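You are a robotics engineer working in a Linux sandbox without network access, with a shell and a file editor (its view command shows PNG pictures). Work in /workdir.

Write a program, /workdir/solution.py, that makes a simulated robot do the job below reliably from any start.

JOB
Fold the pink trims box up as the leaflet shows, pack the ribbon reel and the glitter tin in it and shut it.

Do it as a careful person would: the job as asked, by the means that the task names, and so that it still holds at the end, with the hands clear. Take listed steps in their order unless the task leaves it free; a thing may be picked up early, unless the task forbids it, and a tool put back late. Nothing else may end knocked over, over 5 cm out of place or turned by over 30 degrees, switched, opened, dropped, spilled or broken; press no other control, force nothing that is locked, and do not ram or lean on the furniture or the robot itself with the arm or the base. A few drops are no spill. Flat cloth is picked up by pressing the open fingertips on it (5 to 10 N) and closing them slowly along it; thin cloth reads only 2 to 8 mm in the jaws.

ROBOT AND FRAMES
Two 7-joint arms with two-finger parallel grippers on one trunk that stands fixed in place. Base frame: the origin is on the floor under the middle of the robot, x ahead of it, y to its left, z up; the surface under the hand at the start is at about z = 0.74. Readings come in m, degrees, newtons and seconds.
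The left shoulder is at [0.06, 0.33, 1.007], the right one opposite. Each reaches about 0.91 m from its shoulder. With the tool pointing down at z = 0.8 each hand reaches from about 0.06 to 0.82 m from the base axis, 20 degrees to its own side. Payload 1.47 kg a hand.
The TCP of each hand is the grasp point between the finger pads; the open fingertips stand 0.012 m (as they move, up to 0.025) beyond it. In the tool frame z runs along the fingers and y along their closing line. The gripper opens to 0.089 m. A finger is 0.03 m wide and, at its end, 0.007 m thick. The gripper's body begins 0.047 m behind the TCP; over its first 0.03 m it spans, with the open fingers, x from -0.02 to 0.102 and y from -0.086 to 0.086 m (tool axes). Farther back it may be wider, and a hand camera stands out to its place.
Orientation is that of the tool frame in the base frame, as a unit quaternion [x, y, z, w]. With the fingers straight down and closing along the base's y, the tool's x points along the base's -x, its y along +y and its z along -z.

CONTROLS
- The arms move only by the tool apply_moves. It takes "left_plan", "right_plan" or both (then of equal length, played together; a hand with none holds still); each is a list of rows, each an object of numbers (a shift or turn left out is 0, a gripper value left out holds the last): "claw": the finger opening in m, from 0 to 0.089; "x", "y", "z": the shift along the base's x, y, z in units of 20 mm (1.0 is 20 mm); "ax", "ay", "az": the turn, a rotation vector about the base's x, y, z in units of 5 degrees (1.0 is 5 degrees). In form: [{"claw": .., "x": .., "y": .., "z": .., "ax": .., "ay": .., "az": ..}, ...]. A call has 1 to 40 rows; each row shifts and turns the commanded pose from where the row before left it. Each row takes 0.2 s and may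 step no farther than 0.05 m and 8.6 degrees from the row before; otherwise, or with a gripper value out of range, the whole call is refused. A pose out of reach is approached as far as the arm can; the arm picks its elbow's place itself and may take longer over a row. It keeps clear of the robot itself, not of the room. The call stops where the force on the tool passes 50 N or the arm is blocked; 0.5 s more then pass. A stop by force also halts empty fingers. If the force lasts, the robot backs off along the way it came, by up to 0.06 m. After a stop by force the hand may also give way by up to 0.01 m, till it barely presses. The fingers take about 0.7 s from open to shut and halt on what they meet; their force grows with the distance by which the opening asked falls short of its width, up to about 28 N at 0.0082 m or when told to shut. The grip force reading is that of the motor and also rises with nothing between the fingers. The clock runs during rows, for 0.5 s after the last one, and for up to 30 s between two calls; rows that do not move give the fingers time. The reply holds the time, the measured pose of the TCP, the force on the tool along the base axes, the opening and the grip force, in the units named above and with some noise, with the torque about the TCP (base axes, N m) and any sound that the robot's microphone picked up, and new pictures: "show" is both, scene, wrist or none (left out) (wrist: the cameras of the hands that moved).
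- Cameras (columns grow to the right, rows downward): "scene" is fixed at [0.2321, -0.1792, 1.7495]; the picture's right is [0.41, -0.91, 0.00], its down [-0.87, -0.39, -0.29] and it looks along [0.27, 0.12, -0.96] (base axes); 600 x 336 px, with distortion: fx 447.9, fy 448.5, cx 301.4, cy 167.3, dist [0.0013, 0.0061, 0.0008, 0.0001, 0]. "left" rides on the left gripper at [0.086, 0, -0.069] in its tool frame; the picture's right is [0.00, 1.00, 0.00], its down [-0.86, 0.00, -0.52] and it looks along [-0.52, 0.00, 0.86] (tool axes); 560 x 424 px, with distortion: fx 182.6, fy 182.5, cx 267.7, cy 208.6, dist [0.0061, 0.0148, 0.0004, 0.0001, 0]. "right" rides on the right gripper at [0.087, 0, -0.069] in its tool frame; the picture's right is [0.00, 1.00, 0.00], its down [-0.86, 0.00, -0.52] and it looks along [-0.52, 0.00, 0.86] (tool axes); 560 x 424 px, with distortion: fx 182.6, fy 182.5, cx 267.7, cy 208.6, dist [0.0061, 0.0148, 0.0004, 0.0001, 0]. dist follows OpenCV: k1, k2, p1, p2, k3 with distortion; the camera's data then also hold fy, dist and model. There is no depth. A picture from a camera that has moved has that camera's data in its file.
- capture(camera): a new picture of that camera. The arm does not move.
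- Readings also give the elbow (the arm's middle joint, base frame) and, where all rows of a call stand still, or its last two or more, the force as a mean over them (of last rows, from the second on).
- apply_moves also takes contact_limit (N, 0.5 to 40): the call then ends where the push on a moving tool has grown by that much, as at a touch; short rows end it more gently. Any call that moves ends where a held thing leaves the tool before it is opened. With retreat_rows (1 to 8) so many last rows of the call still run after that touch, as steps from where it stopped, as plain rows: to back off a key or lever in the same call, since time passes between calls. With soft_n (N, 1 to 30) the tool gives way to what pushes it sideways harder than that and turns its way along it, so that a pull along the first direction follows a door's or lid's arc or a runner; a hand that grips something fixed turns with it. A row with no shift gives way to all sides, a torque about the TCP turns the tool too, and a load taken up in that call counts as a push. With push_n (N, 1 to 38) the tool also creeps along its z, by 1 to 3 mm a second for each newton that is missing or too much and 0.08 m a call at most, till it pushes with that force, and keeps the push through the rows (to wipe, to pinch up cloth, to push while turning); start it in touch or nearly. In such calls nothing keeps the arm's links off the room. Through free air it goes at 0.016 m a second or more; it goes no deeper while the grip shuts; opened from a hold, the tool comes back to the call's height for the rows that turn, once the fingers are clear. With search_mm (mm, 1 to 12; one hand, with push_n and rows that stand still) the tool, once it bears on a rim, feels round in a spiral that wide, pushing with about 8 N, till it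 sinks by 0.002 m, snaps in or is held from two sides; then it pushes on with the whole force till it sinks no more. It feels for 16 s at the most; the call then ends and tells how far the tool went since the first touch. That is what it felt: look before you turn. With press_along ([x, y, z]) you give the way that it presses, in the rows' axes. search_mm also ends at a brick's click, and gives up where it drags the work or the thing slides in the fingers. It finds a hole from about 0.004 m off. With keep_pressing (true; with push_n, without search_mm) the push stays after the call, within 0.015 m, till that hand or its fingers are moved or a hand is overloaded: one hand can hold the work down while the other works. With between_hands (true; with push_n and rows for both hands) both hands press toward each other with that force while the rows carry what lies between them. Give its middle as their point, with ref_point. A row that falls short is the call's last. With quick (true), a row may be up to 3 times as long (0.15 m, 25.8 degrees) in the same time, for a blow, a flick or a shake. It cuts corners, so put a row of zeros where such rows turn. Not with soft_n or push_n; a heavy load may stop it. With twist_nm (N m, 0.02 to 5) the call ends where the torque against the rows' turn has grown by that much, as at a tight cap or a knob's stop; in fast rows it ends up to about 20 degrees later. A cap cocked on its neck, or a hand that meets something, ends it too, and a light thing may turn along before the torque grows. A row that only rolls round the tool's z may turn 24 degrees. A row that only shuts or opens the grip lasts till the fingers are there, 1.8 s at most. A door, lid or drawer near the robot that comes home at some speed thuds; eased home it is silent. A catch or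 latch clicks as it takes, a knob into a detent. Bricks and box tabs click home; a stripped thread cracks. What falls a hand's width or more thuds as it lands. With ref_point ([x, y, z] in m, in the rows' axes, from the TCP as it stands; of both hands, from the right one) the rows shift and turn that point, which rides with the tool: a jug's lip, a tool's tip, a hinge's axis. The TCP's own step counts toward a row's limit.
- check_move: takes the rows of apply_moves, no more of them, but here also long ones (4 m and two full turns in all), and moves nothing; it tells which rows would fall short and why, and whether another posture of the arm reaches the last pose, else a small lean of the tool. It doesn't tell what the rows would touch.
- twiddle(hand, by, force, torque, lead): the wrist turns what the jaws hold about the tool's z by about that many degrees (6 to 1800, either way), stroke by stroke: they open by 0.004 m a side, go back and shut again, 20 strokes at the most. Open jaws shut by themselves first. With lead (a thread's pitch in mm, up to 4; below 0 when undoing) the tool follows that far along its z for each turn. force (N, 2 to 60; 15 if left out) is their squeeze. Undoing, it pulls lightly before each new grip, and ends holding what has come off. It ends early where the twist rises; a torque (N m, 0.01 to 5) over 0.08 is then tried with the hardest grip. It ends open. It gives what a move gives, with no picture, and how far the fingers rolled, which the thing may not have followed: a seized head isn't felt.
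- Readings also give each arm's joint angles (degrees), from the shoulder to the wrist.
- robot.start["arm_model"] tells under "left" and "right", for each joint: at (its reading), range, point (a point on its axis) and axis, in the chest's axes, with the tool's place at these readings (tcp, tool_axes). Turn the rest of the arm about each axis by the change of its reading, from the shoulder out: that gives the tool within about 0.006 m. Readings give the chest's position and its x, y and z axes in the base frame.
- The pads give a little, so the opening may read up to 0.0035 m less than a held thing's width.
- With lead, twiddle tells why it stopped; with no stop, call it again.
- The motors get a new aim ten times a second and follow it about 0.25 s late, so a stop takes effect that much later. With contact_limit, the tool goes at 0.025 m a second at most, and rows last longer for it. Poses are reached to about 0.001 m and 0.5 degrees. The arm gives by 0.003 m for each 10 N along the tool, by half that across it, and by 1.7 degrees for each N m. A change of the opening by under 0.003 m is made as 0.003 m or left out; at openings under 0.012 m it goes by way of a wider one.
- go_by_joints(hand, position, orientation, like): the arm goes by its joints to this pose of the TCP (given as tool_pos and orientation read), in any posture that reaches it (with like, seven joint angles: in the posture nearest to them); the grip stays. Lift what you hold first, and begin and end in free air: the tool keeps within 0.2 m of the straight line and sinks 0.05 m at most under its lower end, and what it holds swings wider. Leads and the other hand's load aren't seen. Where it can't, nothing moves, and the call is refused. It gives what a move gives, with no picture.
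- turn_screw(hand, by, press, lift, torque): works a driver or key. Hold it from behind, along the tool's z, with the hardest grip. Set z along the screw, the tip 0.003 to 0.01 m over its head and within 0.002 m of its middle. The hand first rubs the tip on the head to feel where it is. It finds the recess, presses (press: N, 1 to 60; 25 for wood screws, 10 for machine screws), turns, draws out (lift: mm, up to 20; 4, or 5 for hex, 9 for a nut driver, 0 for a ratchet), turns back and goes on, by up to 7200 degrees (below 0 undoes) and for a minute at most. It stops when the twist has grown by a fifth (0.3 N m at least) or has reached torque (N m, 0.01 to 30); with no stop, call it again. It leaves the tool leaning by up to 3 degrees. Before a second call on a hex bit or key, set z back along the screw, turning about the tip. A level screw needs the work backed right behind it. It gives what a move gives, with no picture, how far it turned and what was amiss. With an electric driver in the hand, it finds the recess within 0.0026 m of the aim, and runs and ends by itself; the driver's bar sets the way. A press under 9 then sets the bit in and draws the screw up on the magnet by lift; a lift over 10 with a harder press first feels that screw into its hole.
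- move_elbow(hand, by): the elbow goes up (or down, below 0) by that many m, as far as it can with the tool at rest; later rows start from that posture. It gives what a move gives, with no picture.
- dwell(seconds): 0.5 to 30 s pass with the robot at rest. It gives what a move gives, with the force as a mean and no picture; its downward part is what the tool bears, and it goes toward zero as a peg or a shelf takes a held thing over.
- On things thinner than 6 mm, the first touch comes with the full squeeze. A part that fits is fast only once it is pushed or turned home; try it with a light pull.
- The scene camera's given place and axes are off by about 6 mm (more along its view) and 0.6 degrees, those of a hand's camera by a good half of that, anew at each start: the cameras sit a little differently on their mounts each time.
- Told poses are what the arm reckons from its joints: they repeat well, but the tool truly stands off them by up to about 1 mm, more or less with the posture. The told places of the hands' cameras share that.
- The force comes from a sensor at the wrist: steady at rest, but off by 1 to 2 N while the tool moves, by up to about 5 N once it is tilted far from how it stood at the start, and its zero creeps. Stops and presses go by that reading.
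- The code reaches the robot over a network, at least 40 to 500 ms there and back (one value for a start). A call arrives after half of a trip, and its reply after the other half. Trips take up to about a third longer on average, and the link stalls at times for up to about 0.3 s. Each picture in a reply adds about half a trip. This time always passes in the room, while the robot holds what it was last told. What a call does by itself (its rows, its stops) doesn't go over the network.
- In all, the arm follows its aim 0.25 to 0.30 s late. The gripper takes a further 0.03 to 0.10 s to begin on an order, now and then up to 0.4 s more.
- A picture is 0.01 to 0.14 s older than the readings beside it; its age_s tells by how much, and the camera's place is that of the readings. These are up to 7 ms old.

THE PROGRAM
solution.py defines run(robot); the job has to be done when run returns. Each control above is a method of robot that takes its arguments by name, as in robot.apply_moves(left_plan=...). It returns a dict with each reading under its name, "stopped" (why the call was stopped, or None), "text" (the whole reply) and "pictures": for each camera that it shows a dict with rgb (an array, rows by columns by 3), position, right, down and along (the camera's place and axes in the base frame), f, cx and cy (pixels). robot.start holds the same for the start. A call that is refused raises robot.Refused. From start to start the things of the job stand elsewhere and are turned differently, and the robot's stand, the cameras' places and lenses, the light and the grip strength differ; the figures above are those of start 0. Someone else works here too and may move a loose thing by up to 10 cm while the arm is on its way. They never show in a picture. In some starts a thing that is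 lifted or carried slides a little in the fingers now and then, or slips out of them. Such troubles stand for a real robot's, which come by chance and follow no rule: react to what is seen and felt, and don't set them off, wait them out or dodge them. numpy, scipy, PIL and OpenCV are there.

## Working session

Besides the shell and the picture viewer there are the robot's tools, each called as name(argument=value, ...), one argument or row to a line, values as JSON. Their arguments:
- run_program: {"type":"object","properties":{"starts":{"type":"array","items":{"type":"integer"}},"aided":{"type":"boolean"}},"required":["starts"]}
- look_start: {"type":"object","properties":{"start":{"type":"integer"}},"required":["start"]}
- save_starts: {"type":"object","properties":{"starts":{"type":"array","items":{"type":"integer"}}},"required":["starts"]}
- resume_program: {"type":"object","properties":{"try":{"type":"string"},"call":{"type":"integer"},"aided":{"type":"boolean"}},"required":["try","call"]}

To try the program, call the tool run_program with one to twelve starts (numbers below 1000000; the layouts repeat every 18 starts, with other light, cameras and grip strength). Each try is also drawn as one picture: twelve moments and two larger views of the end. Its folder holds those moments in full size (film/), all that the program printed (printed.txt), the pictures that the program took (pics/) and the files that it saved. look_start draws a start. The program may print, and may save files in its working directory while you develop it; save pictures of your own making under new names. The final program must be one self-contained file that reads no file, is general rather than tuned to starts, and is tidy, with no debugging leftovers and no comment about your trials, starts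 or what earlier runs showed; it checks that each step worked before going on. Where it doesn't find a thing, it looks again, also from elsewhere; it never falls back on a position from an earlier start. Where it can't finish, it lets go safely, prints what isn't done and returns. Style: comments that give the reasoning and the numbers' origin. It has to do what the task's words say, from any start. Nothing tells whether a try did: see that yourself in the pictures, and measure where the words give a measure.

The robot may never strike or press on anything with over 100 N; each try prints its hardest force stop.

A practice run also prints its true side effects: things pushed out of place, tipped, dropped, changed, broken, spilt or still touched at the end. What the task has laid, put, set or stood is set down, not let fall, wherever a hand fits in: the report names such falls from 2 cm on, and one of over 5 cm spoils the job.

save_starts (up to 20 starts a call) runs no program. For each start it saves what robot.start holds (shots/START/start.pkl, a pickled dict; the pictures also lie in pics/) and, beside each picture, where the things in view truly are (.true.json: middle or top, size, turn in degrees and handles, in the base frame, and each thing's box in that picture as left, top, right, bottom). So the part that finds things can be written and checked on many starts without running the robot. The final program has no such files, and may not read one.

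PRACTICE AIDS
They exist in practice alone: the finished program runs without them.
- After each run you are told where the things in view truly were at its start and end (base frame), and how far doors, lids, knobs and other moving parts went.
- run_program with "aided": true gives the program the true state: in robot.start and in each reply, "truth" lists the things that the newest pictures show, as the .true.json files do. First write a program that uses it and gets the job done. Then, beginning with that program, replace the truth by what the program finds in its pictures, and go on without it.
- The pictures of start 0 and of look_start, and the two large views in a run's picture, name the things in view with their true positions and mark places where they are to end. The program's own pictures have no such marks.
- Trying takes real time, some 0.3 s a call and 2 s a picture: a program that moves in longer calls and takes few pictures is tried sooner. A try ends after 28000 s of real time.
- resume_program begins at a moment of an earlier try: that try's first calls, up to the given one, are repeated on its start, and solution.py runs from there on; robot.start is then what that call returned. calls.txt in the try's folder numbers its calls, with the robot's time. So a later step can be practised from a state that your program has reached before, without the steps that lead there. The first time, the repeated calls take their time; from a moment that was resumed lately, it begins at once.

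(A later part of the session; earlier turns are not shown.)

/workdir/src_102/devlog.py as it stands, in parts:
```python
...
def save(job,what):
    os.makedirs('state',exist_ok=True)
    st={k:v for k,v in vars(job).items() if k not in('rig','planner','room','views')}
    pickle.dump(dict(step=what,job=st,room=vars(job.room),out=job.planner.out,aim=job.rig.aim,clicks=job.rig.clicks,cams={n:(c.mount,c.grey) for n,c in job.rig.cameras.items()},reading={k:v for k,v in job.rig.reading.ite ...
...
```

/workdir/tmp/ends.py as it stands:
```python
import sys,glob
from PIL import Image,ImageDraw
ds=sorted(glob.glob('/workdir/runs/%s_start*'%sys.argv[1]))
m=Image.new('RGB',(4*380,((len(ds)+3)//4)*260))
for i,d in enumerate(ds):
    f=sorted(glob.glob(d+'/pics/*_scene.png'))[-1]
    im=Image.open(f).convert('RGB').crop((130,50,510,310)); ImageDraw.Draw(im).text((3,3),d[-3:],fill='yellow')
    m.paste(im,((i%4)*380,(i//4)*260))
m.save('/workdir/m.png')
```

run_program(
  starts=[522,523,524,525,526,527],
  aided=false,
)

```text
start 522: the program ran to its end; ended at 987 s after 446 calls; force stops 0; side effects: none; picture: runs/103_start522/film.png
truly, at the start (base frame, m): pink trims box middle [0.537, -0.191, 0.741], turned 168.0 degrees; ribbon reel middle [0.443, 0.145, 0.755], turned -130.0 degrees; pink trims box inside top [0.536, -0.193, 0.743], turned 168.0 degrees; glitter tin middle [0.512, 0.087, 0.754], turned -130.0 degrees; pink trims box back wall middle [0.516, -0.287, 0.741], turned to -0.0 degrees (shut 90.0, open 0.0); pink trims box left back ear middle [0.631, -0.312, 0.741], turned to 0.0 degrees (shut 90.0, open 0.0); pink trims box lid middle [0.496, -0.378, 0.741], turned to 0.0 degrees (shut 90.0, open 0.0); pink trims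 box right back ear middle [0.401, -0.261, 0.741], turned to 0.0 degrees (shut 90.0, open 0.0); pink trims box left side middle [0.652, -0.216, 0.741], turned to -0.0 degrees (shut 90.0, open 0.0); ribbon board middle [0.477, 0.116, 0.743], turned -130.0 degrees; pink trims box right side middle [0.421, -0.166, 0.741], turned to -0.0 degrees (shut 90.0, open 0.0); pink trims box left lid wing middle [0.6, -0.404, 0.741], turned to 0.0 degrees (shut 90.0, open 0.0); pink trims box front wall middle [0.558, -0.095, 0.741], turned to -0.0 degrees (shut 90.0, open 0.0); pink trims box right lid wing middle [0.391, -0.358, 0.741], turned to 0.0 degrees (shut 90.0, open 0.0); pink trims box wall top middle [0.564, -0.066, 0.741], turned to -0.0 degrees (shut 90.0, open 0.0); pink trims box left front ear middle [0.673, -0.121, 0.741], turned to -0.0 degrees (shut 90.0, open 0.0)
truly, at the end (base frame, m): ribbon board middle [0.477, 0.116, 0.743], turned -130.0 degrees; pink trims box wall top middle [0.496, 0.015, 0.795], turned to 82.1 degrees (shut 90.0, open 0.0); pink trims box front wall middle [0.497, 0.018, 0.768], turned to 89.5 degrees (shut 90.0, open 0.0); pink trims box inner wall middle [0.496, 0.011, 0.769], turned to 97.0 degrees (shut 90.0, open 0.0)
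truly, parts that move: pink trims box back wall turns from 90 (shut) to 0 (open) degrees: -0 at the start, -0.4 to 90.6 on the way, 87.8 at the end; pink trims box left back ear turns from 90 (shut) to 0 (open) degrees: 0 at the start, 0 to 160.4 on the way, 89.9 at the end; pink trims box lid turns from 90 (shut) to 0 (open) degrees: 0 at the start, -0.1 to 94.7 on the way, 94.7 at the end; pink trims box right back ear turns from 90 (shut) to 0 (open) degrees: 0 at the start, 0 to 161.4 on the way, 89.8 at the end; pink trims box left side turns from 90 (shut) to 0 (open) degrees: -0 at the start, -0 to 130.7 on the way, 89.7 at the end; pink trims box right side turns from 90 (shut) to 0 (open) degrees: -0 at the start, -0 to 126.7 on the way, 89.7 at the end; pink trims box left lid wing turns from 90 (shut) to 0 (open) degrees: 0 at the start, 0 to 172 on the way, 98.6 at the end; pink trims box front wall turns from 90 (shut) to 0 (open) degrees: -0 at the start, -0 to 89.9 on the way, 89.5 at the end
While trying to fold up the right lid wing: the left arm found no way: it found no way there; nothing moved.
The box is folded, packed and shut.

start 523: the program ran to its end; ended at 1013 s after 448 calls; force stops 0; side effects: none; picture: runs/103_start523/film.png
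truly, at the start (base frame, m): pink trims box middle [0.593, -0.159, 0.741], turned 144.0 degrees; ribbon reel middle [0.617, 0.14, 0.755], turned 53.0 degrees; pink trims box inside top [0.592, -0.16, 0.743], turned 144.0 degrees; glitter tin middle [0.545, 0.194, 0.754], turned 53.0 degrees; pink trims box right back ear middle [0.441, -0.169, 0.741], turned to 0.0 degrees (shut 90.0, open 0.0); pink trims box right lid wing middle [0.393, -0.253, 0.741], turned to 0.0 degrees (shut 90.0, open 0.0); ribbon board middle [0.581, 0.167, 0.743], turned 53.0 degrees; pink trims box back wall middle [0.536, -0.238, 0.741], turned to -0.0 degrees (shut 90.0, open 0.0); pink trims box lid middle [0.481, -0.314, 0.741], turned to -0.0 degrees (shut 90.0, open 0.0); pink trims box right front ear middle [0.555, -0.011, 0.741], turned to -0.0 degrees (shut 90.0, open 0.0); pink trims box right side middle [0.498, -0.089, 0.741], turned to -0.0 degrees (shut 90.0, open 0.0); pink trims box lid flap middle [0.429, -0.385, 0.741], turned to 0.0 degrees (shut 90.0, open 0.0); pink trims box left lid wing middle [0.566, -0.379, 0.741], turned to 0.0 degrees (shut 90.0, open 0.0); pink trims box left back ear middle [0.632, -0.307, 0.741], turned to 0.0 degrees (shut 90.0, open 0.0); pink trims box inner wall middle [0.686, -0.031, 0.741], turned to -0.0 degrees (shut 90.0, open 0.0); pink trims box wall top middle [0.669, -0.055, 0.741], turned to -0.0 degrees (shut 90.0, open 0.0)
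truly, at the end (base frame, m): ribbon board middle [0.581, 0.167, 0.743], turned 53.0 degrees
truly, parts that move: pink trims box right back ear turns from 90 (shut) to 0 (open) degrees: 0 at the start, 0 to 161.5 on the way, 90.5 at the end; pink trims box right lid wing turns from 90 (shut) to 0 (open) degrees: 0 at the start, 0 to 172 on the way, 98.2 at the end; pink trims box back wall turns from 90 (shut) to 0 (open) degrees: -0 at the start, -0.5 to 90.5 on the way, 87.9 at the end; pink trims box lid turns from 90 (shut) to 0 (open) degrees: -0 at the start, -0.1 to 94.5 on the way, 94.5 at the end; pink trims box right front ear turns from 90 (shut) to 0 (open) degrees: -0 at the start, -0 to 146.6 on the way, 89.6 at the end; pink trims box right side turns from 90 (shut) to 0 (open) degrees: -0 at the start, -0 to 128.5 on the way, 89.8 at the end; pink trims box lid flap turns from 90 (shut) to 0 (open) degrees: 0 at the start, 0 to 129.6 on the way, 85.3 at the end; pink trims box left lid wing turns from 90 (shut) to 0 (open) degrees: 0 at the start, 0 to 172 on the way, 98.2 at the end
The box is folded, packed and shut.

start 524: the program ran to its end; ended at 1234 s after 558 calls; force stops 0; side effects: none; picture: runs/103_start524/film.png
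truly, at the start (base frame, m): pink trims box middle [0.459, -0.156, 0.741], turned 169.0 degrees; ribbon reel middle [0.476, 0.114, 0.755], turned -115.0 degrees; pink trims box inside top [0.458, -0.157, 0.743], turned 169.0 degrees; glitter tin middle [0.557, 0.076, 0.754], turned -115.0 degrees; ribbon board middle [0.517, 0.095, 0.743], turned -115.0 degrees; pink trims box inner wall middle [0.488, -0.001, 0.741], turned to -0.0 degrees (shut 90.0, open 0.0); pink trims box wall top middle [0.483, -0.03, 0.741], turned to -0.0 degrees (shut 90.0, open 0.0); pink trims box right front ear middle [0.361, -0.038, 0.741], turned to -0.0 degrees (shut 90.0, open 0.0); pink trims box front wall middle [0.477, -0.059, 0.741], turned to -0.0 degrees (shut 90.0, open 0.0); pink trims box back wall middle [0.44, -0.252, 0.741], turned to -0.0 degrees (shut 90.0, open 0.0); pink trims box right back ear middle [0.325, -0.229, 0.741], turned to 0.0 degrees (shut 90.0, open 0.0); pink trims box lid middle [0.423, -0.343, 0.741], turned to 0.0 degrees (shut 90.0, open 0.0); pink trims box right side middle [0.343, -0.133, 0.741], turned to -0.0 degrees (shut 90.0, open 0.0); pink trims box right lid wing middle [0.317, -0.327, 0.741], turned to 0.0 degrees (shut 90.0, open 0.0); pink trims box left front ear middle [0.593, -0.082, 0.741], turned to -0.0 degrees (shut 90.0, open 0.0); pink trims box left back ear middle [0.556, -0.273, 0.741], turned to 0.0 degrees (shut 90.0, open 0.0)
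truly, at the end (base frame, m): pink trims box middle [0.461, -0.193, 0.741], turned -180.0 degrees; ribbon reel middle [0.497, -0.192, 0.752], turned -115.0 degrees; pink trims box inside top [0.461, -0.195, 0.743], turned -180.0 degrees; glitter tin middle [0.424, -0.192, 0.751], turned -116.0 degrees; pink trims box right back ear middle [0.398, -0.261, 0.768], turned to 90.1 degrees (shut 90.0, open 0.0); ribbon board middle [0.517, 0.095, 0.743], turned -115.0 degrees; pink trims box back wall middle [0.461, -0.266, 0.768], turned to 87.9 degrees (shut 90.0, open 0.0); pink trims box right lid wing middle [0.376, -0.198, 0.772], turned to 98.0 degrees (shut 90.0, open 0.0); pink trims box right side middle [0.369, -0.193, 0.768], turned to 89.7 degrees (shut 90.0, open 0.0)
truly, parts that move: pink trims box inner wall turns from 90 (shut) to 0 (open) degrees: -0 at the start, -0 to 109.2 on the way, 96.6 at the end; pink trims box wall top turns from 90 (shut) to 0 (open) degrees: -0 at the start, -0 to 96.4 on the way, 82.6 at the end; pink trims box right front ear turns from 90 (shut) to 0 (open) degrees: -0 at the start, -0 to 135.7 on the way, 89.6 at the end; pink trims box front wall turns from 90 (shut) to 0 (open) degrees: -0 at the start, -0 to 90 on the way, 89.5 at the end; pink trims box back wall turns from 90 (shut) to 0 (open) degrees: -0 at the start, -0.4 to 90.5 on the way, 87.9 at the end; pink trims box right back ear turns from 90 (shut) to 0 (open) degrees: 0 at the start, 0 to 158.9 on the way, 90.1 at the end; pink trims box lid turns from 90 (shut) to 0 (open) degrees: 0 at the start, -0.1 to 94.6 on the way, 94.6 at the end; pink trims box right side turns from 90 (shut) to 0 (open) degrees: -0 at the start, -0 to 128.1 on the way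, 89.7 at the end
While trying to find the box: the pictures of the blank do not agree.
While trying to find the box: the pictures of the blank do not agree.
While trying to find the box: the pictures of the blank do not agree.
While trying to find the box: the pictures of the blank do not agree.
While trying to find the box: the pictures of the blank do not agree.
While trying to fold in the left front ear: the box is not where it was.
While trying to pack the glitter tin: the glitter tin is not where it was.
The box is folded, packed and shut.

start 525: the program ran to its end; ended at 1013 s after 430 calls; force stops 0; side effects: none; picture: runs/103_start525/film.png
truly, at the start (base frame, m): pink trims box middle [0.529, -0.085, 0.741], turned -147.0 degrees; ribbon reel middle [0.619, 0.218, 0.755], turned 68.0 degrees; pink trims box inside top [0.53, -0.086, 0.743], turned -147.0 degrees; glitter tin middle [0.535, 0.252, 0.754], turned 68.0 degrees; pink trims box right side middle [0.429, -0.149, 0.741], turned to -0.0 degrees (shut 90.0, open 0.0); ribbon board middle [0.577, 0.235, 0.743], turned 68.0 degrees; pink trims box right back ear middle [0.482, -0.231, 0.741], turned to 0.0 degrees (shut 90.0, open 0.0); pink trims box right front ear middle [0.377, -0.066, 0.741], turned to -0.0 degrees (shut 90.0, open 0.0); pink trims box back wall middle [0.582, -0.168, 0.741], turned to -0.0 degrees (shut 90.0, open 0.0); pink trims box front wall middle [0.476, -0.002, 0.741], turned to -0.0 degrees (shut 90.0, open 0.0); pink trims box right lid wing middle [0.544, -0.306, 0.741], turned to 0.0 degrees (shut 90.0, open 0.0); pink trims box inner wall middle [0.444, 0.048, 0.741], turned to -0.0 degrees (shut 90.0, open 0.0); pink trims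 box wall top middle [0.46, 0.023, 0.741], turned to -0.0 degrees (shut 90.0, open 0.0); pink trims box left front ear middle [0.575, 0.061, 0.741], turned to -0.0 degrees (shut 90.0, open 0.0); pink trims box lid middle [0.632, -0.246, 0.741], turned to 0.0 degrees (shut 90.0, open 0.0); pink trims box left side middle [0.628, -0.021, 0.741], turned to -0.0 degrees (shut 90.0, open 0.0)
truly, at the end (base frame, m): pink trims box middle [0.53, 0.03, 0.741], turned -161.0 degrees; pink trims box wall top middle [0.508, 0.095, 0.795], turned to 84.8 degrees (shut 90.0, open 0.0); ribbon board middle [0.577, 0.235, 0.743], turned 68.0 degrees; pink trims box front wall middle [0.507, 0.098, 0.768], turned to 89.5 degrees (shut 90.0, open 0.0); pink trims box inner wall middle [0.509, 0.091, 0.769], turned to 94.4 degrees (shut 90.0, open 0.0); pink trims box right side middle [0.443, 0.0, 0.768], turned to 89.7 degrees (shut 90.0, open 0.0); pink trims box right lid wing middle [0.452, -0.001, 0.772], turned to 98.4 degrees (shut 90.0, open 0.0); pink trims box lid middle [0.532, 0.024, 0.792], turned to 94.0 degrees (shut 90.0, open 0.0)
truly, parts that move: pink trims box right side turns from 90 (shut) to 0 (open) degrees: -0 at the start, -0 to 129.8 on the way, 89.7 at the end; pink trims box right back ear turns from 90 (shut) to 0 (open) degrees: 0 at the start, 0 to 160.1 on the way, 89.9 at the end; pink trims box right front ear turns from 90 (shut) to 0 (open) degrees: -0 at the start, -0 to 136.4 on the way, 89.6 at the end; pink trims box back wall turns from 90 (shut) to 0 (open) degrees: -0 at the start, -0.5 to 90.5 on the way, 87.8 at the end; pink trims box front wall turns from 90 (shut) to 0 (open) degrees: -0 at the start, -0 to 90 on the way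, 89.5 at the end; pink trims box right lid wing turns from 90 (shut) to 0 (open) degrees: 0 at the start, 0 to 172 on the way, 98.4 at the end; pink trims box inner wall turns from 90 (shut) to 0 (open) degrees: -0 at the start, -0 to 108.7 on the way, 94.4 at the end; pink trims box wall top turns from 90 (shut) to 0 (open) degrees: -0 at the start, -0 to 96.7 on the way, 84.8 at the end
The box is folded, packed and shut.

start 526: the program ran to its end; ended at 1139 s after 476 calls; force stops 0; side effects: none; picture: runs/103_start526/film.png
truly, at the start (base frame, m): pink trims box middle [0.578, -0.284, 0.741], turned 177.0 degrees; ribbon reel middle [0.566, 0.013, 0.755], turned 99.0 degrees; pink trims box inside top [0.578, -0.286, 0.743], turned 177.0 degrees; glitter tin middle [0.477, -0.001, 0.754], turned 99.0 degrees; ribbon board middle [0.521, 0.006, 0.743], turned 99.0 degrees; pink trims box right side middle [0.46, -0.278, 0.741], turned to -0.0 degrees (shut 90.0, open 0.0); pink trims box right back ear middle [0.455, -0.376, 0.741], turned to 0.0 degrees (shut 90.0, open 0.0); pink trims box right front ear middle [0.465, -0.181, 0.741], turned to -0.0 degrees (shut 90.0, open 0.0); pink trims box inner wall middle [0.585, -0.127, 0.741], turned to -0.0 degrees (shut 90.0, open 0.0); pink trims box wall top middle [0.584, -0.156, 0.741], turned to -0.0 degrees (shut 90.0, open 0.0); pink trims box right lid wing middle [0.461, -0.473, 0.741], turned to 0.0 degrees (shut 90.0, open 0.0); pink trims box back wall middle [0.573, -0.382, 0.741], turned to -0.0 degrees (shut 90.0, open 0.0); pink trims box front wall middle [0.582, -0.186, 0.741], turned to -0.0 degrees (shut 90.0, open 0.0); pink trims box lid middle [0.568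, -0.475, 0.741], turned to 0.0 degrees (shut 90.0, open 0.0)
truly, at the end (base frame, m): pink trims box middle [0.539, -0.19, 0.741], turned -179.0 degrees
truly, parts that move: pink trims box right side turns from 90 (shut) to 0 (open) degrees: -0 at the start, -0 to 127.7 on the way, 89.7 at the end; pink trims box right back ear turns from 90 (shut) to 0 (open) degrees: 0 at the start, 0 to 162.2 on the way, 89.9 at the end; pink trims box right front ear turns from 90 (shut) to 0 (open) degrees: -0 at the start, -0 to 134.9 on the way, 89.6 at the end; pink trims box inner wall turns from 90 (shut) to 0 (open) degrees: -0 at the start, -0 to 108.6 on the way, 95.7 at the end; pink trims box wall top turns from 90 (shut) to 0 (open) degrees: -0 at the start, -0 to 97.3 on the way, 83.4 at the end; pink trims box right lid wing turns from 90 (shut) to 0 (open) degrees: 0 at the start, -0.1 to 172 on the way, 98.7 at the end; pink trims box back wall turns from 90 (shut) to 0 (open) degrees: -0 at the start, -0.3 to 90.6 on the way, 87.8 at the end; pink trims box front wall turns from 90 (shut) to 0 (open) degrees: -0 at the start, -0 to 89.9 on the way, 89.5 at the end
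The box is folded, packed and shut.

start 527: the program ran to its end; ended at 1237 s after 528 calls; force stops 1, the hardest at 50 N; side effects: none; picture: runs/103_start527/film.png
truly, at the start (base frame, m): pink trims box middle [0.46, -0.197, 0.741], turned -34.0 degrees; ribbon reel middle [0.433, 0.257, 0.755], turned -150.0 degrees; pink trims box inside top [0.461, -0.196, 0.743], turned -34.0 degrees; glitter tin middle [0.478, 0.179, 0.754], turned -150.0 degrees; pink trims box left side middle [0.362, -0.131, 0.741], turned to -0.0 degrees (shut 90.0, open 0.0); pink trims box back wall middle [0.515, -0.116, 0.741], turned to -0.0 degrees (shut 90.0, open 0.0); pink trims box front wall middle [0.405, -0.278, 0.741], turned to -0.0 degrees (shut 90.0, open 0.0); pink trims box left back ear middle [0.417, -0.05, 0.741], turned to 0.0 degrees (shut 90.0, open 0.0); pink trims box left front ear middle [0.308, -0.212, 0.741], turned to -0.0 degrees (shut 90.0, open 0.0); pink trims box wall top middle [0.388, -0.303, 0.741], turned to -0.0 degrees (shut 90.0, open 0.0); ribbon board middle [0.456, 0.218, 0.743], turned -150.0 degrees; pink trims box right side middle [0.558, -0.263, 0.741], turned to -0.0 degrees (shut 90.0, open 0.0); pink trims box inner wall middle [0.372, -0.328, 0.741], turned to 0.0 degrees (shut 90.0, open 0.0); pink trims box right back ear middle [0.613, -0.182, 0.741], turned to 0.0 degrees (shut 90.0, open 0.0); pink trims box right front ear middle [0.503, -0.344, 0.741], turned to -0.0 degrees (shut 90.0, open 0.0); pink trims box lid middle [0.567, -0.039, 0.741], turned to 0.0 degrees (shut 90.0, open 0.0)
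truly, at the end (base frame, m): pink trims box middle [0.454, -0.115, 0.741], turned -39.0 degrees; ribbon reel middle [0.484, -0.138, 0.752], turned -151.0 degrees; ribbon board middle [0.456, 0.218, 0.743], turned -150.0 degrees
truly, parts that move: pink trims box left side turns from 90 (shut) to 0 (open) degrees: -0 at the start, -0 to 125.8 on the way, 89.7 at the end; pink trims box back wall turns from 90 (shut) to 0 (open) degrees: -0 at the start, -0.5 to 90.6 on the way, 87.8 at the end; pink trims box front wall turns from 90 (shut) to 0 (open) degrees: -0 at the start, -0 to 90.5 on the way, 89.5 at the end; pink trims box left back ear turns from 90 (shut) to 0 (open) degrees: 0 at the start, 0 to 161.7 on the way, 90.4 at the end; pink trims box left front ear turns from 90 (shut) to 0 (open) degrees: -0 at the start, -0 to 137.5 on the way, 89.6 at the end; pink trims box wall top turns from 90 (shut) to 0 (open) degrees: -0 at the start, -0 to 85.2 on the way, 82.1 at the end; pink trims box right side turns from 90 (shut) to 0 (open) degrees: -0 at the start, -0 to 130.6 on the way, 89.7 at the end; pink trims box inner wall turns from 90 (shut) to 0 (open) degrees: 0 at the start, 0 to 110.1 on the way, 97.1 at the end
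While trying to roll the inner wall over: the right hand was stopped: stopped in row 32 (right hand): the force on the tool passed its limit at 50 N (the readings are from after the stop); the commanded pose is now the measured one.
While trying to roll the inner wall over: the inner wall did not come home.
While trying to roll the inner wall over: the fingers landed on the wall.
While trying to roll the inner wall over: the fingers landed on the wall.
The box is folded, packed and shut.
```

```bash
cd /workdir && cat > tmp/packed.py <<'EOF'
import sys,glob
from PIL import Image,ImageDraw
ds=[]
for r in sys.argv[2:]:
    ds+=sorted(glob.glob('/workdir/runs/%s_start*'%r))
k=int(sys.argv[1])
m=Image.new('RGB',(5*380,((len(ds)+4)//5)*260))
for i,d in enumerate(ds):
    f=sorted(glob.glob(d+'/pics/*_scene.png'))[-k]
    im=Image.open(f).convert('RGB').crop((130,50,510,310)); ImageDraw.Draw(im).text((3,3),d[-3:]+' '+f[-13:-10],fill='yellow')
    m.paste(im,((i%5)*380,(i//5)*260))
m.save('/workdir/m2.png')
EOF
python tmp/ends.py 103; python tmp/packed.py 2 102 103; sed -n 1524,1876p solution.py
```

```text
class Job(Bench):
    def expect(self, name, hoped):
        self.outcomes = [{name: angle} for angle in (hoped, *range(0, hoped - 10, 10))]

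    def lift(self, hand, edge, now, peak, load, overhang=0):
        """Get a finger under an edge that stands at the angle `now`, and carry it up to `peak`.
        Raised card may lean out over the edge by `overhang`."""
        first = np.degrees(np.arcsin(15 / edge.length))
        if now > first:
            start = edge.carrying(now)
            start = start._replace(p=start.p + 20 * edge.out)
            self.go(hand, [self.hover(start), start, *edge.arc(now, peak)])
            return
        self.go(hand, [edge.beside(-8 - overhang, 55)])
        if self.go(hand, [edge.beside(-8 - overhang, 8), edge.beside(-8, 8)], contact_limit=6):
            raise Miss("the finger met something on its way down")
        # The arm's reckoning is good to 1 mm, a third of the card, so the table is felt for.
        free = self.rig.force(hand)
        for z in (0.3, -0.4, -1.1, -1.8):
            self.go(hand, [edge.beside(-6, z)])
            touch = (self.rig.force(hand) - free)[2]
            if touch > 0.8:
                z += (touch - 0.5) / 3.3  # the arm gives 1 mm for 3.3 N along the tool
                break
        else:
            z = -0.5  # this edge lies beyond the table's
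        depth = usual = 1.5 + load / 1.6  # and 1 mm for 1.6 N across it
        for _ in range(5):
            self.go(hand, [edge.beside(depth, z)])
            push = (self.rig.force(hand) - free) @ self.box.R @ edge.out
            if push > load - 1.2:
                break
            depth += (load - push) / 1.6
        else:
            raise Miss("the finger found no edge to lift")
        # An edge that is felt much farther in than it was seen tells where the box really is.
        error = max(0, depth - usual - 2)
        self.box = Place(*self.box.to_room(-error * edge.out)[:2], self.box.yaw)
        self.go(hand, edge.under(depth - error, z) + edge.arc(first, peak))

    def ease_off(self, hand, edge, peak, last):
        """Let a panel back slowly, for a sudden release undoes some of the crease."""
        self.go(hand, [edge.carrying(angle, 2) for angle in np.arange(peak - 12, last - 12, -12)])

    def fold_side(self, side):
        name, out = named(side) + " side", side * U
        holds = self.presses([(-side * u, v, CARD) for u in (0, 30) for v in (-40, 0, 40)], [{name: 90}, {name: 130}])
        hinges = [SIDE_HINGE * out + v * V for v in (-25, 25)]
        hand, edge = self.set_up(edge_options(hinges, out, SIDE_EDGE - SIDE_HINGE, 130), holds, lever)
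        self.expect(name, 77)
        self.lift(hand, edge, self.angle(name), 130, 5.5)  # beyond 135 degrees the ears jam
        self.rig.wait(12)
        self.ease_off(hand, edge, 130, 60)

    def fold_a_side(self):
        """The first side is the one nearer to the robot, unless that keeps failing."""
        self.fold_side(np.sign(cos(self.box.yaw)) * (1 if self.attempt % 3 == 2 else -1))

    def fold_ear(self, side, end):
        """Front ears must stay short of 90 degrees, to leave room for the inner wall. Back ears
        must reach it, or they stand out over the back wall and wedge it down."""
        name = f"{named(side)} {'back' if end > 0 else 'front'} ear"
        peak = 164 if end > 0 else 142
        holds = self.pinches([side], [(-end * v, 28) for v in (15, 30)], -end * V, (20, 32, 44))
        leans = [(U, 0), *((heading(angle), 20) for angle in range(0, 360, 45))]
        works = [Option([ear_way(side, end, R, angle) for angle in (-25, 60, peak)], R, 0.4 * tilt)
                 for (toward, tilt), camera in product(leans, range(0, 360, 45))
                 for R in [lean(toward, tilt) @ upright(heading(camera))]]
        hand, R = self.set_up(works, holds)
        self.expect(name, round(0.57 * peak))
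        self.go(hand, [ear_way(side, end, R, angle) for angle in np.linspace(-25, peak, 11)])
        self.rig.wait(4)
        self.go(hand, [ear_way(side, end, R, angle) for angle in np.linspace(peak - 15, 60, 6)])

    def braces(self):
        """Holds that stand a side upright, so that the front wall stops against it."""
        return self.pinches((1, -1), [(0, 26), (18, 26)], V, (20, 32, 44), [{"front wall": 90}])

    def raise_front_wall(self):
        hinges = [u * U - WALL_HINGE * V for u in (-15, 15)]
        hand, edge = self.set_up(edge_options(hinges, -V, FRONT_EDGE - WALL_HINGE, 90), self.braces(), lever)
        self.expect("front wall", 40)
        self.lift(hand, edge, self.angle("front wall"), 90, 4)
        self.ease_off(hand, edge, 90, 30)

    def roll_inner_wall(self):
        """Over the last 20 degrees the tabs scrape along the base, which takes 20 N. That would
        push the box out of the other hand's hold, so the jaws squeeze the two walls together."""
        opening = roof_ways if self.angle("wall top") + self.angle("inner wall") > 45 else creasing_ways
        # The path keeps 3 mm to the front: too far back, the finger slips off the inner wall's edge.
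        works = [Option(ways[::3], (ways, camera, slant), 0.3 * abs(slant[1]) + 0.05 * abs(slant[0]))
                 for camera, slant in product((U, -U), product((-35, 0, 35), (-12, 0, 12)))
                 for ways in [aside(opening(camera, self.angles) + closing_ways(camera), *slant, v=-3)]]
        hand, (ways, camera, slant) = self.set_up(works, self.braces())
        self.outcomes = [ROLLED, *({"front wall": wall, "wall top": top, "inner wall": inner} for wall in (35, 50, 65)
                                   for top, inner in ((0, 0), (25, 8), (54, 15), (54, 38), (12, 60)))]
        self.go(hand, ways[:-4])
        if self.go(hand, ways[-4:], contact_limit=20):
            raise Miss("the fingers landed on the wall")
        self.squeeze_home(hand, camera, slant)

    def squeeze_home(self, hand, camera, slant=(0, 0)):
        """Squeeze the walls together, afresh if friction stalls them. Then go up and press on
        the wall's top; the tabs click home at about 8 N."""
        for tries_left in (3, 2, 1, 0):
            self.go(hand, aside([astride(camera, 27), astride(camera, 0, 4)], *slant))
            self.rig.shift(hand, 0, 0, rows=6)
            width = self.rig.pose(hand).width
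            if width < 3 * CARD + 4:
                break
            if width > 30 or not tries_left:  # that wide, the inner wall butts against the pad
                self.rig.shift(hand, 0, 70)
                raise Miss("the inner wall did not come home")
            self.go(hand, aside([astride(camera, 35, 4)], *slant))
        *over, down = aside([tips_at(WALL_MIDDLE + z * Z, upright(camera), width, 3)
                             for z, width in ((8, 30), (80, 30), (80, 0), (64, 0), (42, 0))], *slant)
        self.go(hand, over)
        self.go(hand, [down], contact_limit=14)

    def seat_tabs(self):
        """Only for tabs that did not click when the wall was rolled over."""
        def over(camera):
            return tips_at(WALL_MIDDLE + 10 * Z, upright(camera), 44)

        hand, camera = self.set_up([Option([over(camera)], camera) for camera in (U, -U)])
        self.outcomes = [ROLLED, CREASED]
        if self.go(hand, [over(camera)], contact_limit=5):
            raise Miss("the fingers met the wall on their way down")
        self.squeeze_home(hand, camera)

    def fold_on_lid(self, name, hinges, length, points, peak, extra=lambda edge: []):
        """Lift a panel of the lid, which is pressed down meanwhile or it would come up too."""
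        holds = self.presses(points, [{name: angle} for angle in (90, 130, 170)])
        hand, edge = self.set_up(edge_options(hinges, PANELS[name].out, length, peak, extra), holds, lever, 25)
        self.expect(name, 77)
        self.lift(hand, edge, self.angle(name), peak, 6.5)
        return hand, edge

    def fold_wing(self, side):
        """A wing that leans out at all would land on top of the side, so it is bent right over."""
        name = named(side) + " lid wing"
        hand, edge = self.fold_on_lid(
            name, [side * WING_HINGE * U + 208 * V], WING_EDGE - WING_HINGE,
            [(-side * u, v, CARD) for u in (15, 40) for v in (160, 190, 220)], 120,
            lambda edge: [edge.changing_over()[1], edge.pressing(174, 5)])
        self.expect(name, 95)
        self.ease_off(hand, edge, 120, 50)
        self.go(hand, edge.changing_over())
        self.go(hand, [*(edge.pressing(angle, 15) for angle in (60, 85, 110, 135)), edge.pressing(148),
                       edge.pressing(161, 5), edge.pressing(174, 5), raised(edge.pressing(174, 5), -3)])
        self.rig.wait(2.5)
        self.go(hand, [edge.pressing(angle) for angle in (150, 130, 110, 95, 80, 65)])

    def fold_flap(self):
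        """The flap is left leaning out: only its friction on the front wall keeps the lid shut."""
        hand, edge = self.fold_on_lid("lid flap", [FLAP_HINGE * V], FLAP_EDGE - FLAP_HINGE,
                                      [(u, v, CARD) for u in (-25, 0, 25) for v in (150, 175)], 130)
        self.rig.wait(10)
        self.ease_off(hand, edge, 130, 60)

    # -- packing

    def in_box(self, points):
        return (np.abs(self.box.from_room(points)[:, :2]) < [SIDE_HINGE - 15, WALL_HINGE - 15]).all(1)

    def contents(self):
        """Where the last survey shows things inside the box: those that were set down there, and
        those that were not and so have fallen in. One that stands on its edge scores only half."""
        spots = find_discs(self.views[-1], self.box, self.angles, CARD, self.in_box, 0.35)
        spots = self.box.from_room(np.reshape(spots, (-1, 3)))
        set_down = gaps(spots[:, None], 0, self.stowed) < 20
        return spots[set_down], spots[~set_down]

    def floor_at(self, spot):
        """The height of what a thing lies on at a spot."""
        if (np.abs(self.board.from_room(spot)[:2]) < np.add(BOARD_HALF, 20)).all():
            return BOARD_TOP
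        return CARD if chart_at(self.box.from_room(spot)) else 0

    def outside(self, views):
        """The next thing to be packed, and how many there are left."""
        spots = find_discs(views[-1], self.box, self.angles, BOARD_TOP, lambda points: ~self.in_box(points))
        return spots and spots[0], len(spots)

    def pack(self, name):
        """A thing that has fallen into the box is taken up again and set down properly, unless
        the fingers keep failing to get round it there."""
        packed, fallen = self.contents()
        if len(fallen) and self.attempt > 3:
            self.stowed.append(fallen[0])
        elif len(fallen):
            self.stow(name, self.box.to_room(fallen[0]), np.vstack([packed, fallen[1:]]), DISC_WIDTH + 16)
        else:
            spot = self.seek(name, self.outside, 1, [self.look_at(self.board, [U, -U], 260)])
            self.note_board(self.board, 0)
            self.stow(name, spot, packed, DISC_WIDTH + 26)

    def stow(self, name, spot, others, wide):
        """Take a thing from a spot in the room and set it down in the box, beside the `others`."""
        def gripping(point, R, width):
            """The fingertips come to 3 mm above the thing's foot as they close on it."""
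            return tips_at(point + 3 * Z, R, DISC_WIDTH)._replace(width=width)

        floor = self.floor_at(spot)
        source = self.box.from_room(spot + floor * Z)
        # The far half is filled first, so that nothing is carried over what lies in the box already.
        goals = np.array([(np.copysign(1, source[0]) * u, 2, CARD) for u in (-36, 36, -56, 56)])
        goal = goals[np.minimum(gaps(goals[:, None], 0, others), DISC_WIDTH + 12).argmax()]
        tight, loose = DISC_WIDTH - 11, DISC_WIDTH + 14
        solid = np.vstack([self.raised_card([]), *(ring(DISC_WIDTH / 2, DISC_HEIGHT) + each for each in others)])
        options = []
        for R in map(upright, map(heading, range(0, 360, 30))):
            take, put = gripping(source, R, wide), gripping(goal, R, loose)
            gap = gaps(hand_balls(*zip(take[:3], put[:3])), HAND_RADII, solid).min()
            # In the box there is most room for fingers that close from front to back.
            options.append(Option([take, self.hover(put), put], R, 8 * abs(R[1, 0]) + max(0, 10 - 3 * gap)))
        work = self.plan(options, movable=False).work
        self.planner.withdraw(self.top())
        self.planner.enter(self.box, work)
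        hand, R = work.hand, work.option.detail
        view = self.rig.view(hand)
        spots = find_discs(view, self.box, self.angles, floor,
                           lambda points: np.linalg.norm(points - spot, axis=1) < 20)
        if spots:
            source = self.box.from_room(spots[0] + floor * Z)
        elif self.attempt % 2 == 0:  # seen there a second time, it is only hidden from here
            raise Miss(f"the {name} is not where it was")

        self.go(hand, [raised(gripping(source, R, wide), WALL_HEIGHT)])
        if self.go(hand, [gripping(source, R, wide)], contact_limit=5):
            raise Miss("the fingers met something on their way down")
        self.rig.shift(hand, 0, tight)
        if abs(self.rig.pose(hand).width - DISC_WIDTH) > 6:
            self.rig.shift(hand, 0, wide)
            raise Miss(f"the fingers did not close on the {name}")
        # The thing may slide in the grip, by 15 mm before it would be out. Until the box has been
        # seen under it, the place for it is where it came from.
        self.carrying = hand, self.box.carry(raised(gripping(source, R, tight), 16))
        self.go(hand, [raised(gripping(point, R, tight), 16 + WALL_HEIGHT - point[2]) for point in (source, goal)],
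                holding=True)
        self.glance(hand)
        self.carrying = hand, self.box.carry(raised(gripping(goal, R, tight), 16))
        self.put_down()
        self.stowed.append(goal)

    # -- shutting

    def lid_slope(self):
        return self.angle("back wall") + self.angle("lid")

    def expect_lid(self):
        self.outcomes = [SHUT, *({**SHUT, "back wall": wall, "lid": lid} for wall, lid in ((85, 84), (82, 80))),
                         *({"back wall": wall, "lid": lid, "lid flap": flap} for flap in (77, 40)
                           for wall, lid in product(range(0, 80, 12), (0, 18, 36, 54)))]

    def tuck_lid(self):
        """Swing the lid over and tuck its flap in behind the front wall."""
        wall, lid = self.angle("back wall"), self.angle("lid")
        holds = self.pinches((1, -1), [(-18, 32)], -V, (44, 49), [{"back wall": 90, "lid": a} for a in (0, 25, 40)])
        works = edge_options([WALL_HINGE * V], V, FLAP_HINGE + CARD / 2 - WALL_HINGE, 90, lambda edge: [
            swing_way(edge.camera, 90, 40), tuck_way(edge.camera, 46, 60), tuck_way(edge.camera, 46),
            tuck_way(edge.camera, 73), *(lid_way(edge.camera, angle, 112, 25) for angle in (80, 93))], alone=3)
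        hand, edge = self.set_up(works, holds)
        camera, holder = edge.camera, other(hand)
        self.expect_lid()
        if wall > 25:
            ways = [swing_way(camera, angle, lid) for angle in np.linspace(wall, 90, 5)]
            start = ways[0]._replace(p=ways[0].p + 35 * V)
            self.go(hand, [self.hover(start), start, *ways])
        else:
            self.lift(hand, edge, wall + 0.7 * lid, 90, 4, overhang=6 + 45 * cos(self.angle("lid flap")))
        self.go(hand, [swing_way(camera, 90, angle) for angle in (15, 30, 38, 46) if angle > lid - 5])
        views, lifted = [self.rig.view(name) for name in ("scene", hand)], {"back wall": 90, "lid": 46}
        if likeliest(views, self.box, self.angles, [lifted, {"back wall": 10, "lid": 10}]) != lifted:
            raise Miss("the lid did not come up")
        self.go(hand, [lid_way(camera, 46, radius, tilt) for radius, tilt in ((107, 0), (101, -14))])
        self.go(hand, [tuck_way(camera, 46, flap) for flap in (50, 65, 80, 95, 112, 130)])

        # From here on the holding hand would be in the lid's way.
        self.rig.shift(holder, 0, 24)
        self.pinching = None
        self.rig.shift(holder, -70 * self.rig.pose(holder).R[:, 2])
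        self.rig.strive(holder, self.box.R @ [0, -120, 40])
        self.planner.withdraw(100, keep=hand)

        flap = 138 + 5 * min(self.attempt, 2)  # no more than needed, for it costs the flap's spring
        self.go(hand, [tuck_way(camera, angle, flap - 4) for angle in (52, 58)])
        if self.go(hand, [tuck_way(camera, angle, flap) for angle in (64, 69, 73, 77)], contact_limit=7):
            raise Miss("the flap or a wing landed on a wall")
        # Above 70 degrees the freed flap would spring onto the wall's top. So the rear pad keeps
        # the lid down while the hand turns upright about it and opens, a little with each row.
        self.go(hand, [lid_way(camera, 79, 101, tilt, width, 1) for tilt, width in (
            (36, 28), (28, 31), (20, 35), (12, 41), (12, 50), (12, 60), (12, 70), (12, 80), (12, OPEN))])
        return hand, camera

    def shut_lid(self):
        """The box has no catch: only the flap's friction holds the lid against the spring of
        its two creases. That spring fades while they are kept bent, so the lid is held down."""
        # Back ears that stand out would keep the back wall down, so a new attempt folds them afresh.
        if self.attempt % 2 and self.angle("back wall") < 25:
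            for side in (1, -1):
                self.fold_ear(side, 1)
                self.survey()
        if self.lid_slope() < 160:
            hand, camera = self.tuck_lid()
        else:
            hand, camera = self.set_up([Option([lid_way(camera, angle, 112, 25) for angle in (66, 92)], camera)
                                        for camera in (U, -U)], movable=False)
            self.expect_lid()
            self.go(hand, [lid_way(camera, angle, 112, 25) for angle in (66, 73)])
        if self.go(hand, [lid_way(camera, angle, 112, 25) for angle in (81, 84, 87)], contact_limit=12):
            raise Miss("the lid met something on its way down")
        self.go(hand, [lid_way(camera, angle, 112, 25) for angle in (90, 93)])
        self.rig.wait(75)
        self.go(hand, [lid_way(camera, angle, 112, 25, rows=6) for angle in range(90, 79, -2)])

    def steps(self):
        """The steps in the leaflet's order: what each is, how to see that it is done, how to do it."""
        def up(name, least):
            return lambda: self.angle(name) >= least

        sides = [(side, named(side)) for side in (1, -1)]
        steps = [("find the box", lambda: self.box, self.look_round),
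                 ("fold up a side", self.raised_sides, self.fold_a_side)]
        steps += [(f"fold up the {word} side", up(f"{word} side", 60), partial(self.fold_side, side))
                  for side, word in sides]
        steps += [(f"fold in the {word} {which} ear", up(f"{word} {which} ear", 60), partial(self.fold_ear, side, end))
                  for (side, word), (end, which) in product(sides, ((-1, "front"), (1, "back")))]
        steps += [("raise the front wall", up("front wall", 25), self.raise_front_wall),
                  ("roll the inner wall over", lambda: is_rolled(self.angles), self.roll_inner_wall),
                  ("press the tabs into their slots", lambda: self.rig.clicks >= 2, self.seat_tabs)]
        steps += [(f"fold up the {word} lid wing", up(f"{word} lid wing", 85), partial(self.fold_wing, side))
                  for side, word in sides]
        steps += [("fold up the lid flap", up("lid flap", 60), self.fold_flap)]
        steps += [("pack the ribbon reel", lambda: len(self.contents()[0]) > 0, partial(self.pack, "ribbon reel")),
                  ("pack the glitter tin", lambda: len(self.contents()[0]) > 1, partial(self.pack, "glitter tin"))]
        return steps + [("shut the lid", lambda: self.lid_slope() > 172.5, self.shut_lid)]


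def run(robot):
    job = Job(robot)
    steps = job.steps()
    try:
        while steps:
            job.until(*steps[0])
            steps.pop(0)
        print("The box is folded, packed and shut.")
    except (GiveUp, robot.Refused) as reason:
        print(f"Stopped: {reason}. Not done: {'; '.join(what for what, _, _ in steps)}.")
    try:
        job.let_go()
    except (Miss, robot.Refused) as reason:
        print(f"The hands could not be sent away: {reason}.")
```

View /workdir/m.png

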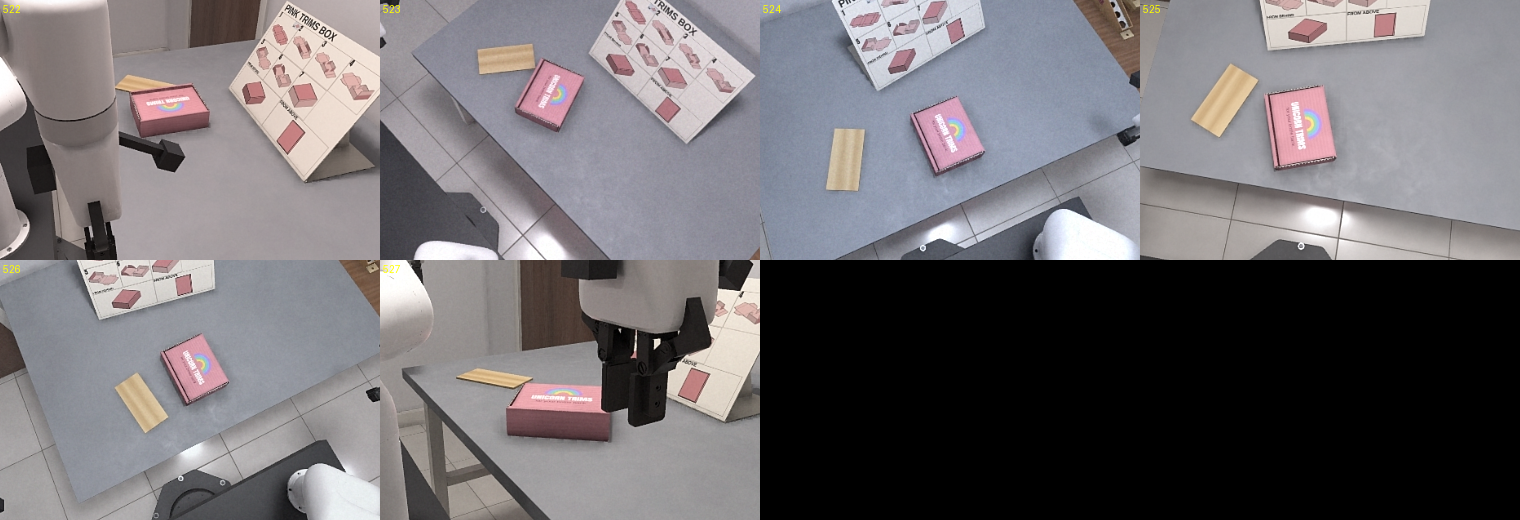

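View /workdir/m2.png

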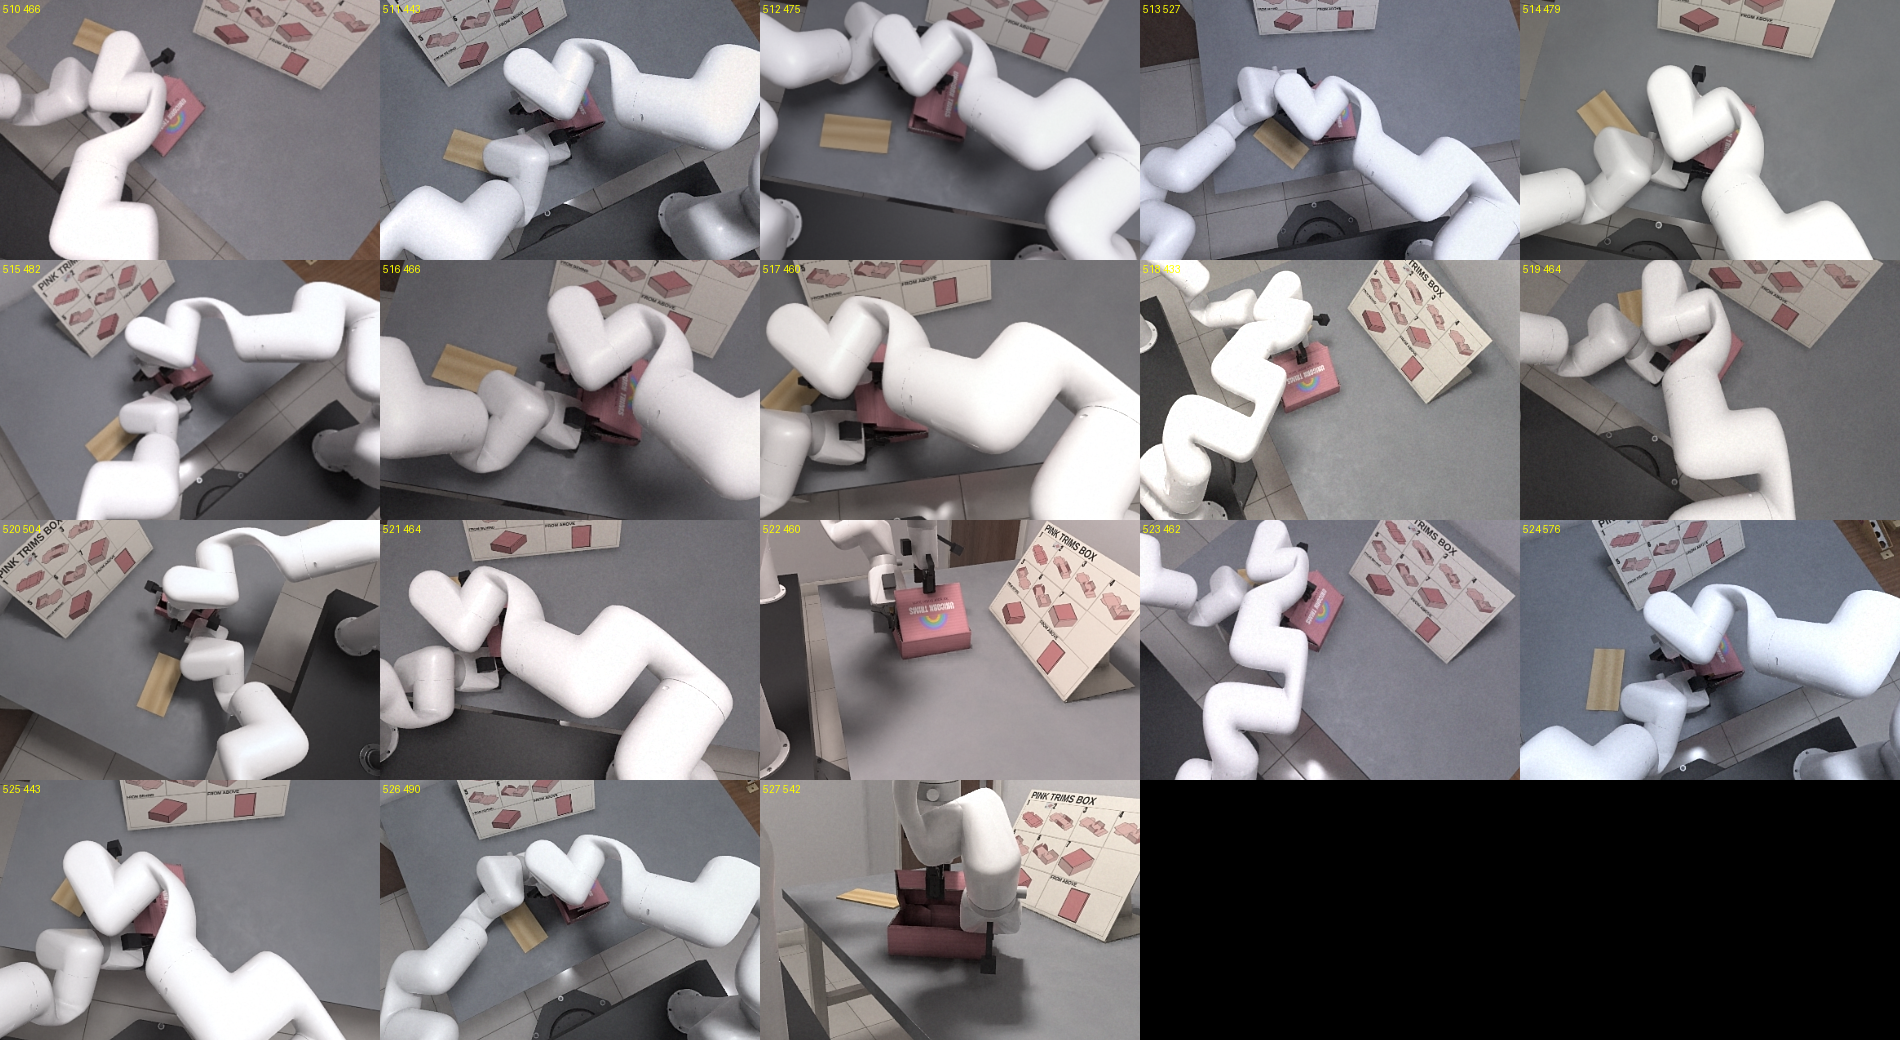

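```bash
cd /workdir && cat > tmp/packed.py <<'EOF'
import sys,glob
from PIL import Image,ImageDraw
ds=[]
for r in sys.argv[2:]:
    ds+=sorted(glob.glob('/workdir/runs/%s_start*'%r))
k=int(sys.argv[1])
m=Image.new('RGB',(5*380,((len(ds)+4)//5)*260))
for i,d in enumerate(ds):
    f=sorted(glob.glob(d+'/pics/*_scene.png'))[-k]
    im=Image.open(f).convert('RGB').crop((130,50,510,310)); ImageDraw.Draw(im).text((3,3),d[-3:]+' '+f[-13:-10],fill='yellow')
    m.paste(im,((i%5)*380,(i//5)*260))
m.save('/workdir/m2.png')
EOF
python tmp/packed.py 3 102 103; grep -n -i "stop\|force on" runs/103_start527/calls.txt | head -20; head -5 runs/103_start527/calls.txt; ls runs/103_start527/pics/*.png | xargs -n1 basename | tr '\n' ' '
```

```text
1 3.4 s go_by_joints
2 7.2 s go_by_joints
3 7.5 s capture
4 11.3 s go_by_joints
5 11.5 s capture
000_left.png 000_right.png 000_scene.png 004_scene.png 006_left.png 010_left.png 014_left.png 018_right.png 022_right.png 026_right.png 029_scene.png 031_left.png 036_right.png 044_left.png 061_scene.png 063_left.png 068_left.png 076_right.png 094_scene.png 097_left.png 102_left.png 113_scene.png 116_left.png 121_left.png 127_right.png 139_scene.png 142_left.png 147_right.png 153_left.png 165_scene.png 168_left.png 172_left.png 179_right.png 190_scene.png 193_left.png 197_right.png 204_left.png 215_scene.png 218_left.png 222_left.png 229_right.png 244_scene.png 247_left.png 251_left.png 257_right.png 266_scene.png 269_left.png 273_left.png 279_right.png 293_scene.png 296_left.png 300_left.png 306_right.png 318_scene.png 321_left.png 325_left.png 331_right.png 344_scene.png 347_left.png 351_left.png 357_right.png 375_scene.png 378_left.png 381_right.png 387_left.png 405_scene.png 408_left.png 412_left.png 419_right.png 437_scene.png 440_left.png 444_left.png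 453_scene.png 456_left.png 459_right.png 465_left.png 480_scene.png 482_left.png 485_left.png 489_left.png 494_left.png 500_scene.png 503_left.png 506_left.png 510_left.png 515_left.png 521_scene.png 524_left.png 528_right.png 533_left.png 542_scene.png 543_left.png 562_scene.png 565_right.png 568_right.png 571_right.png 
```

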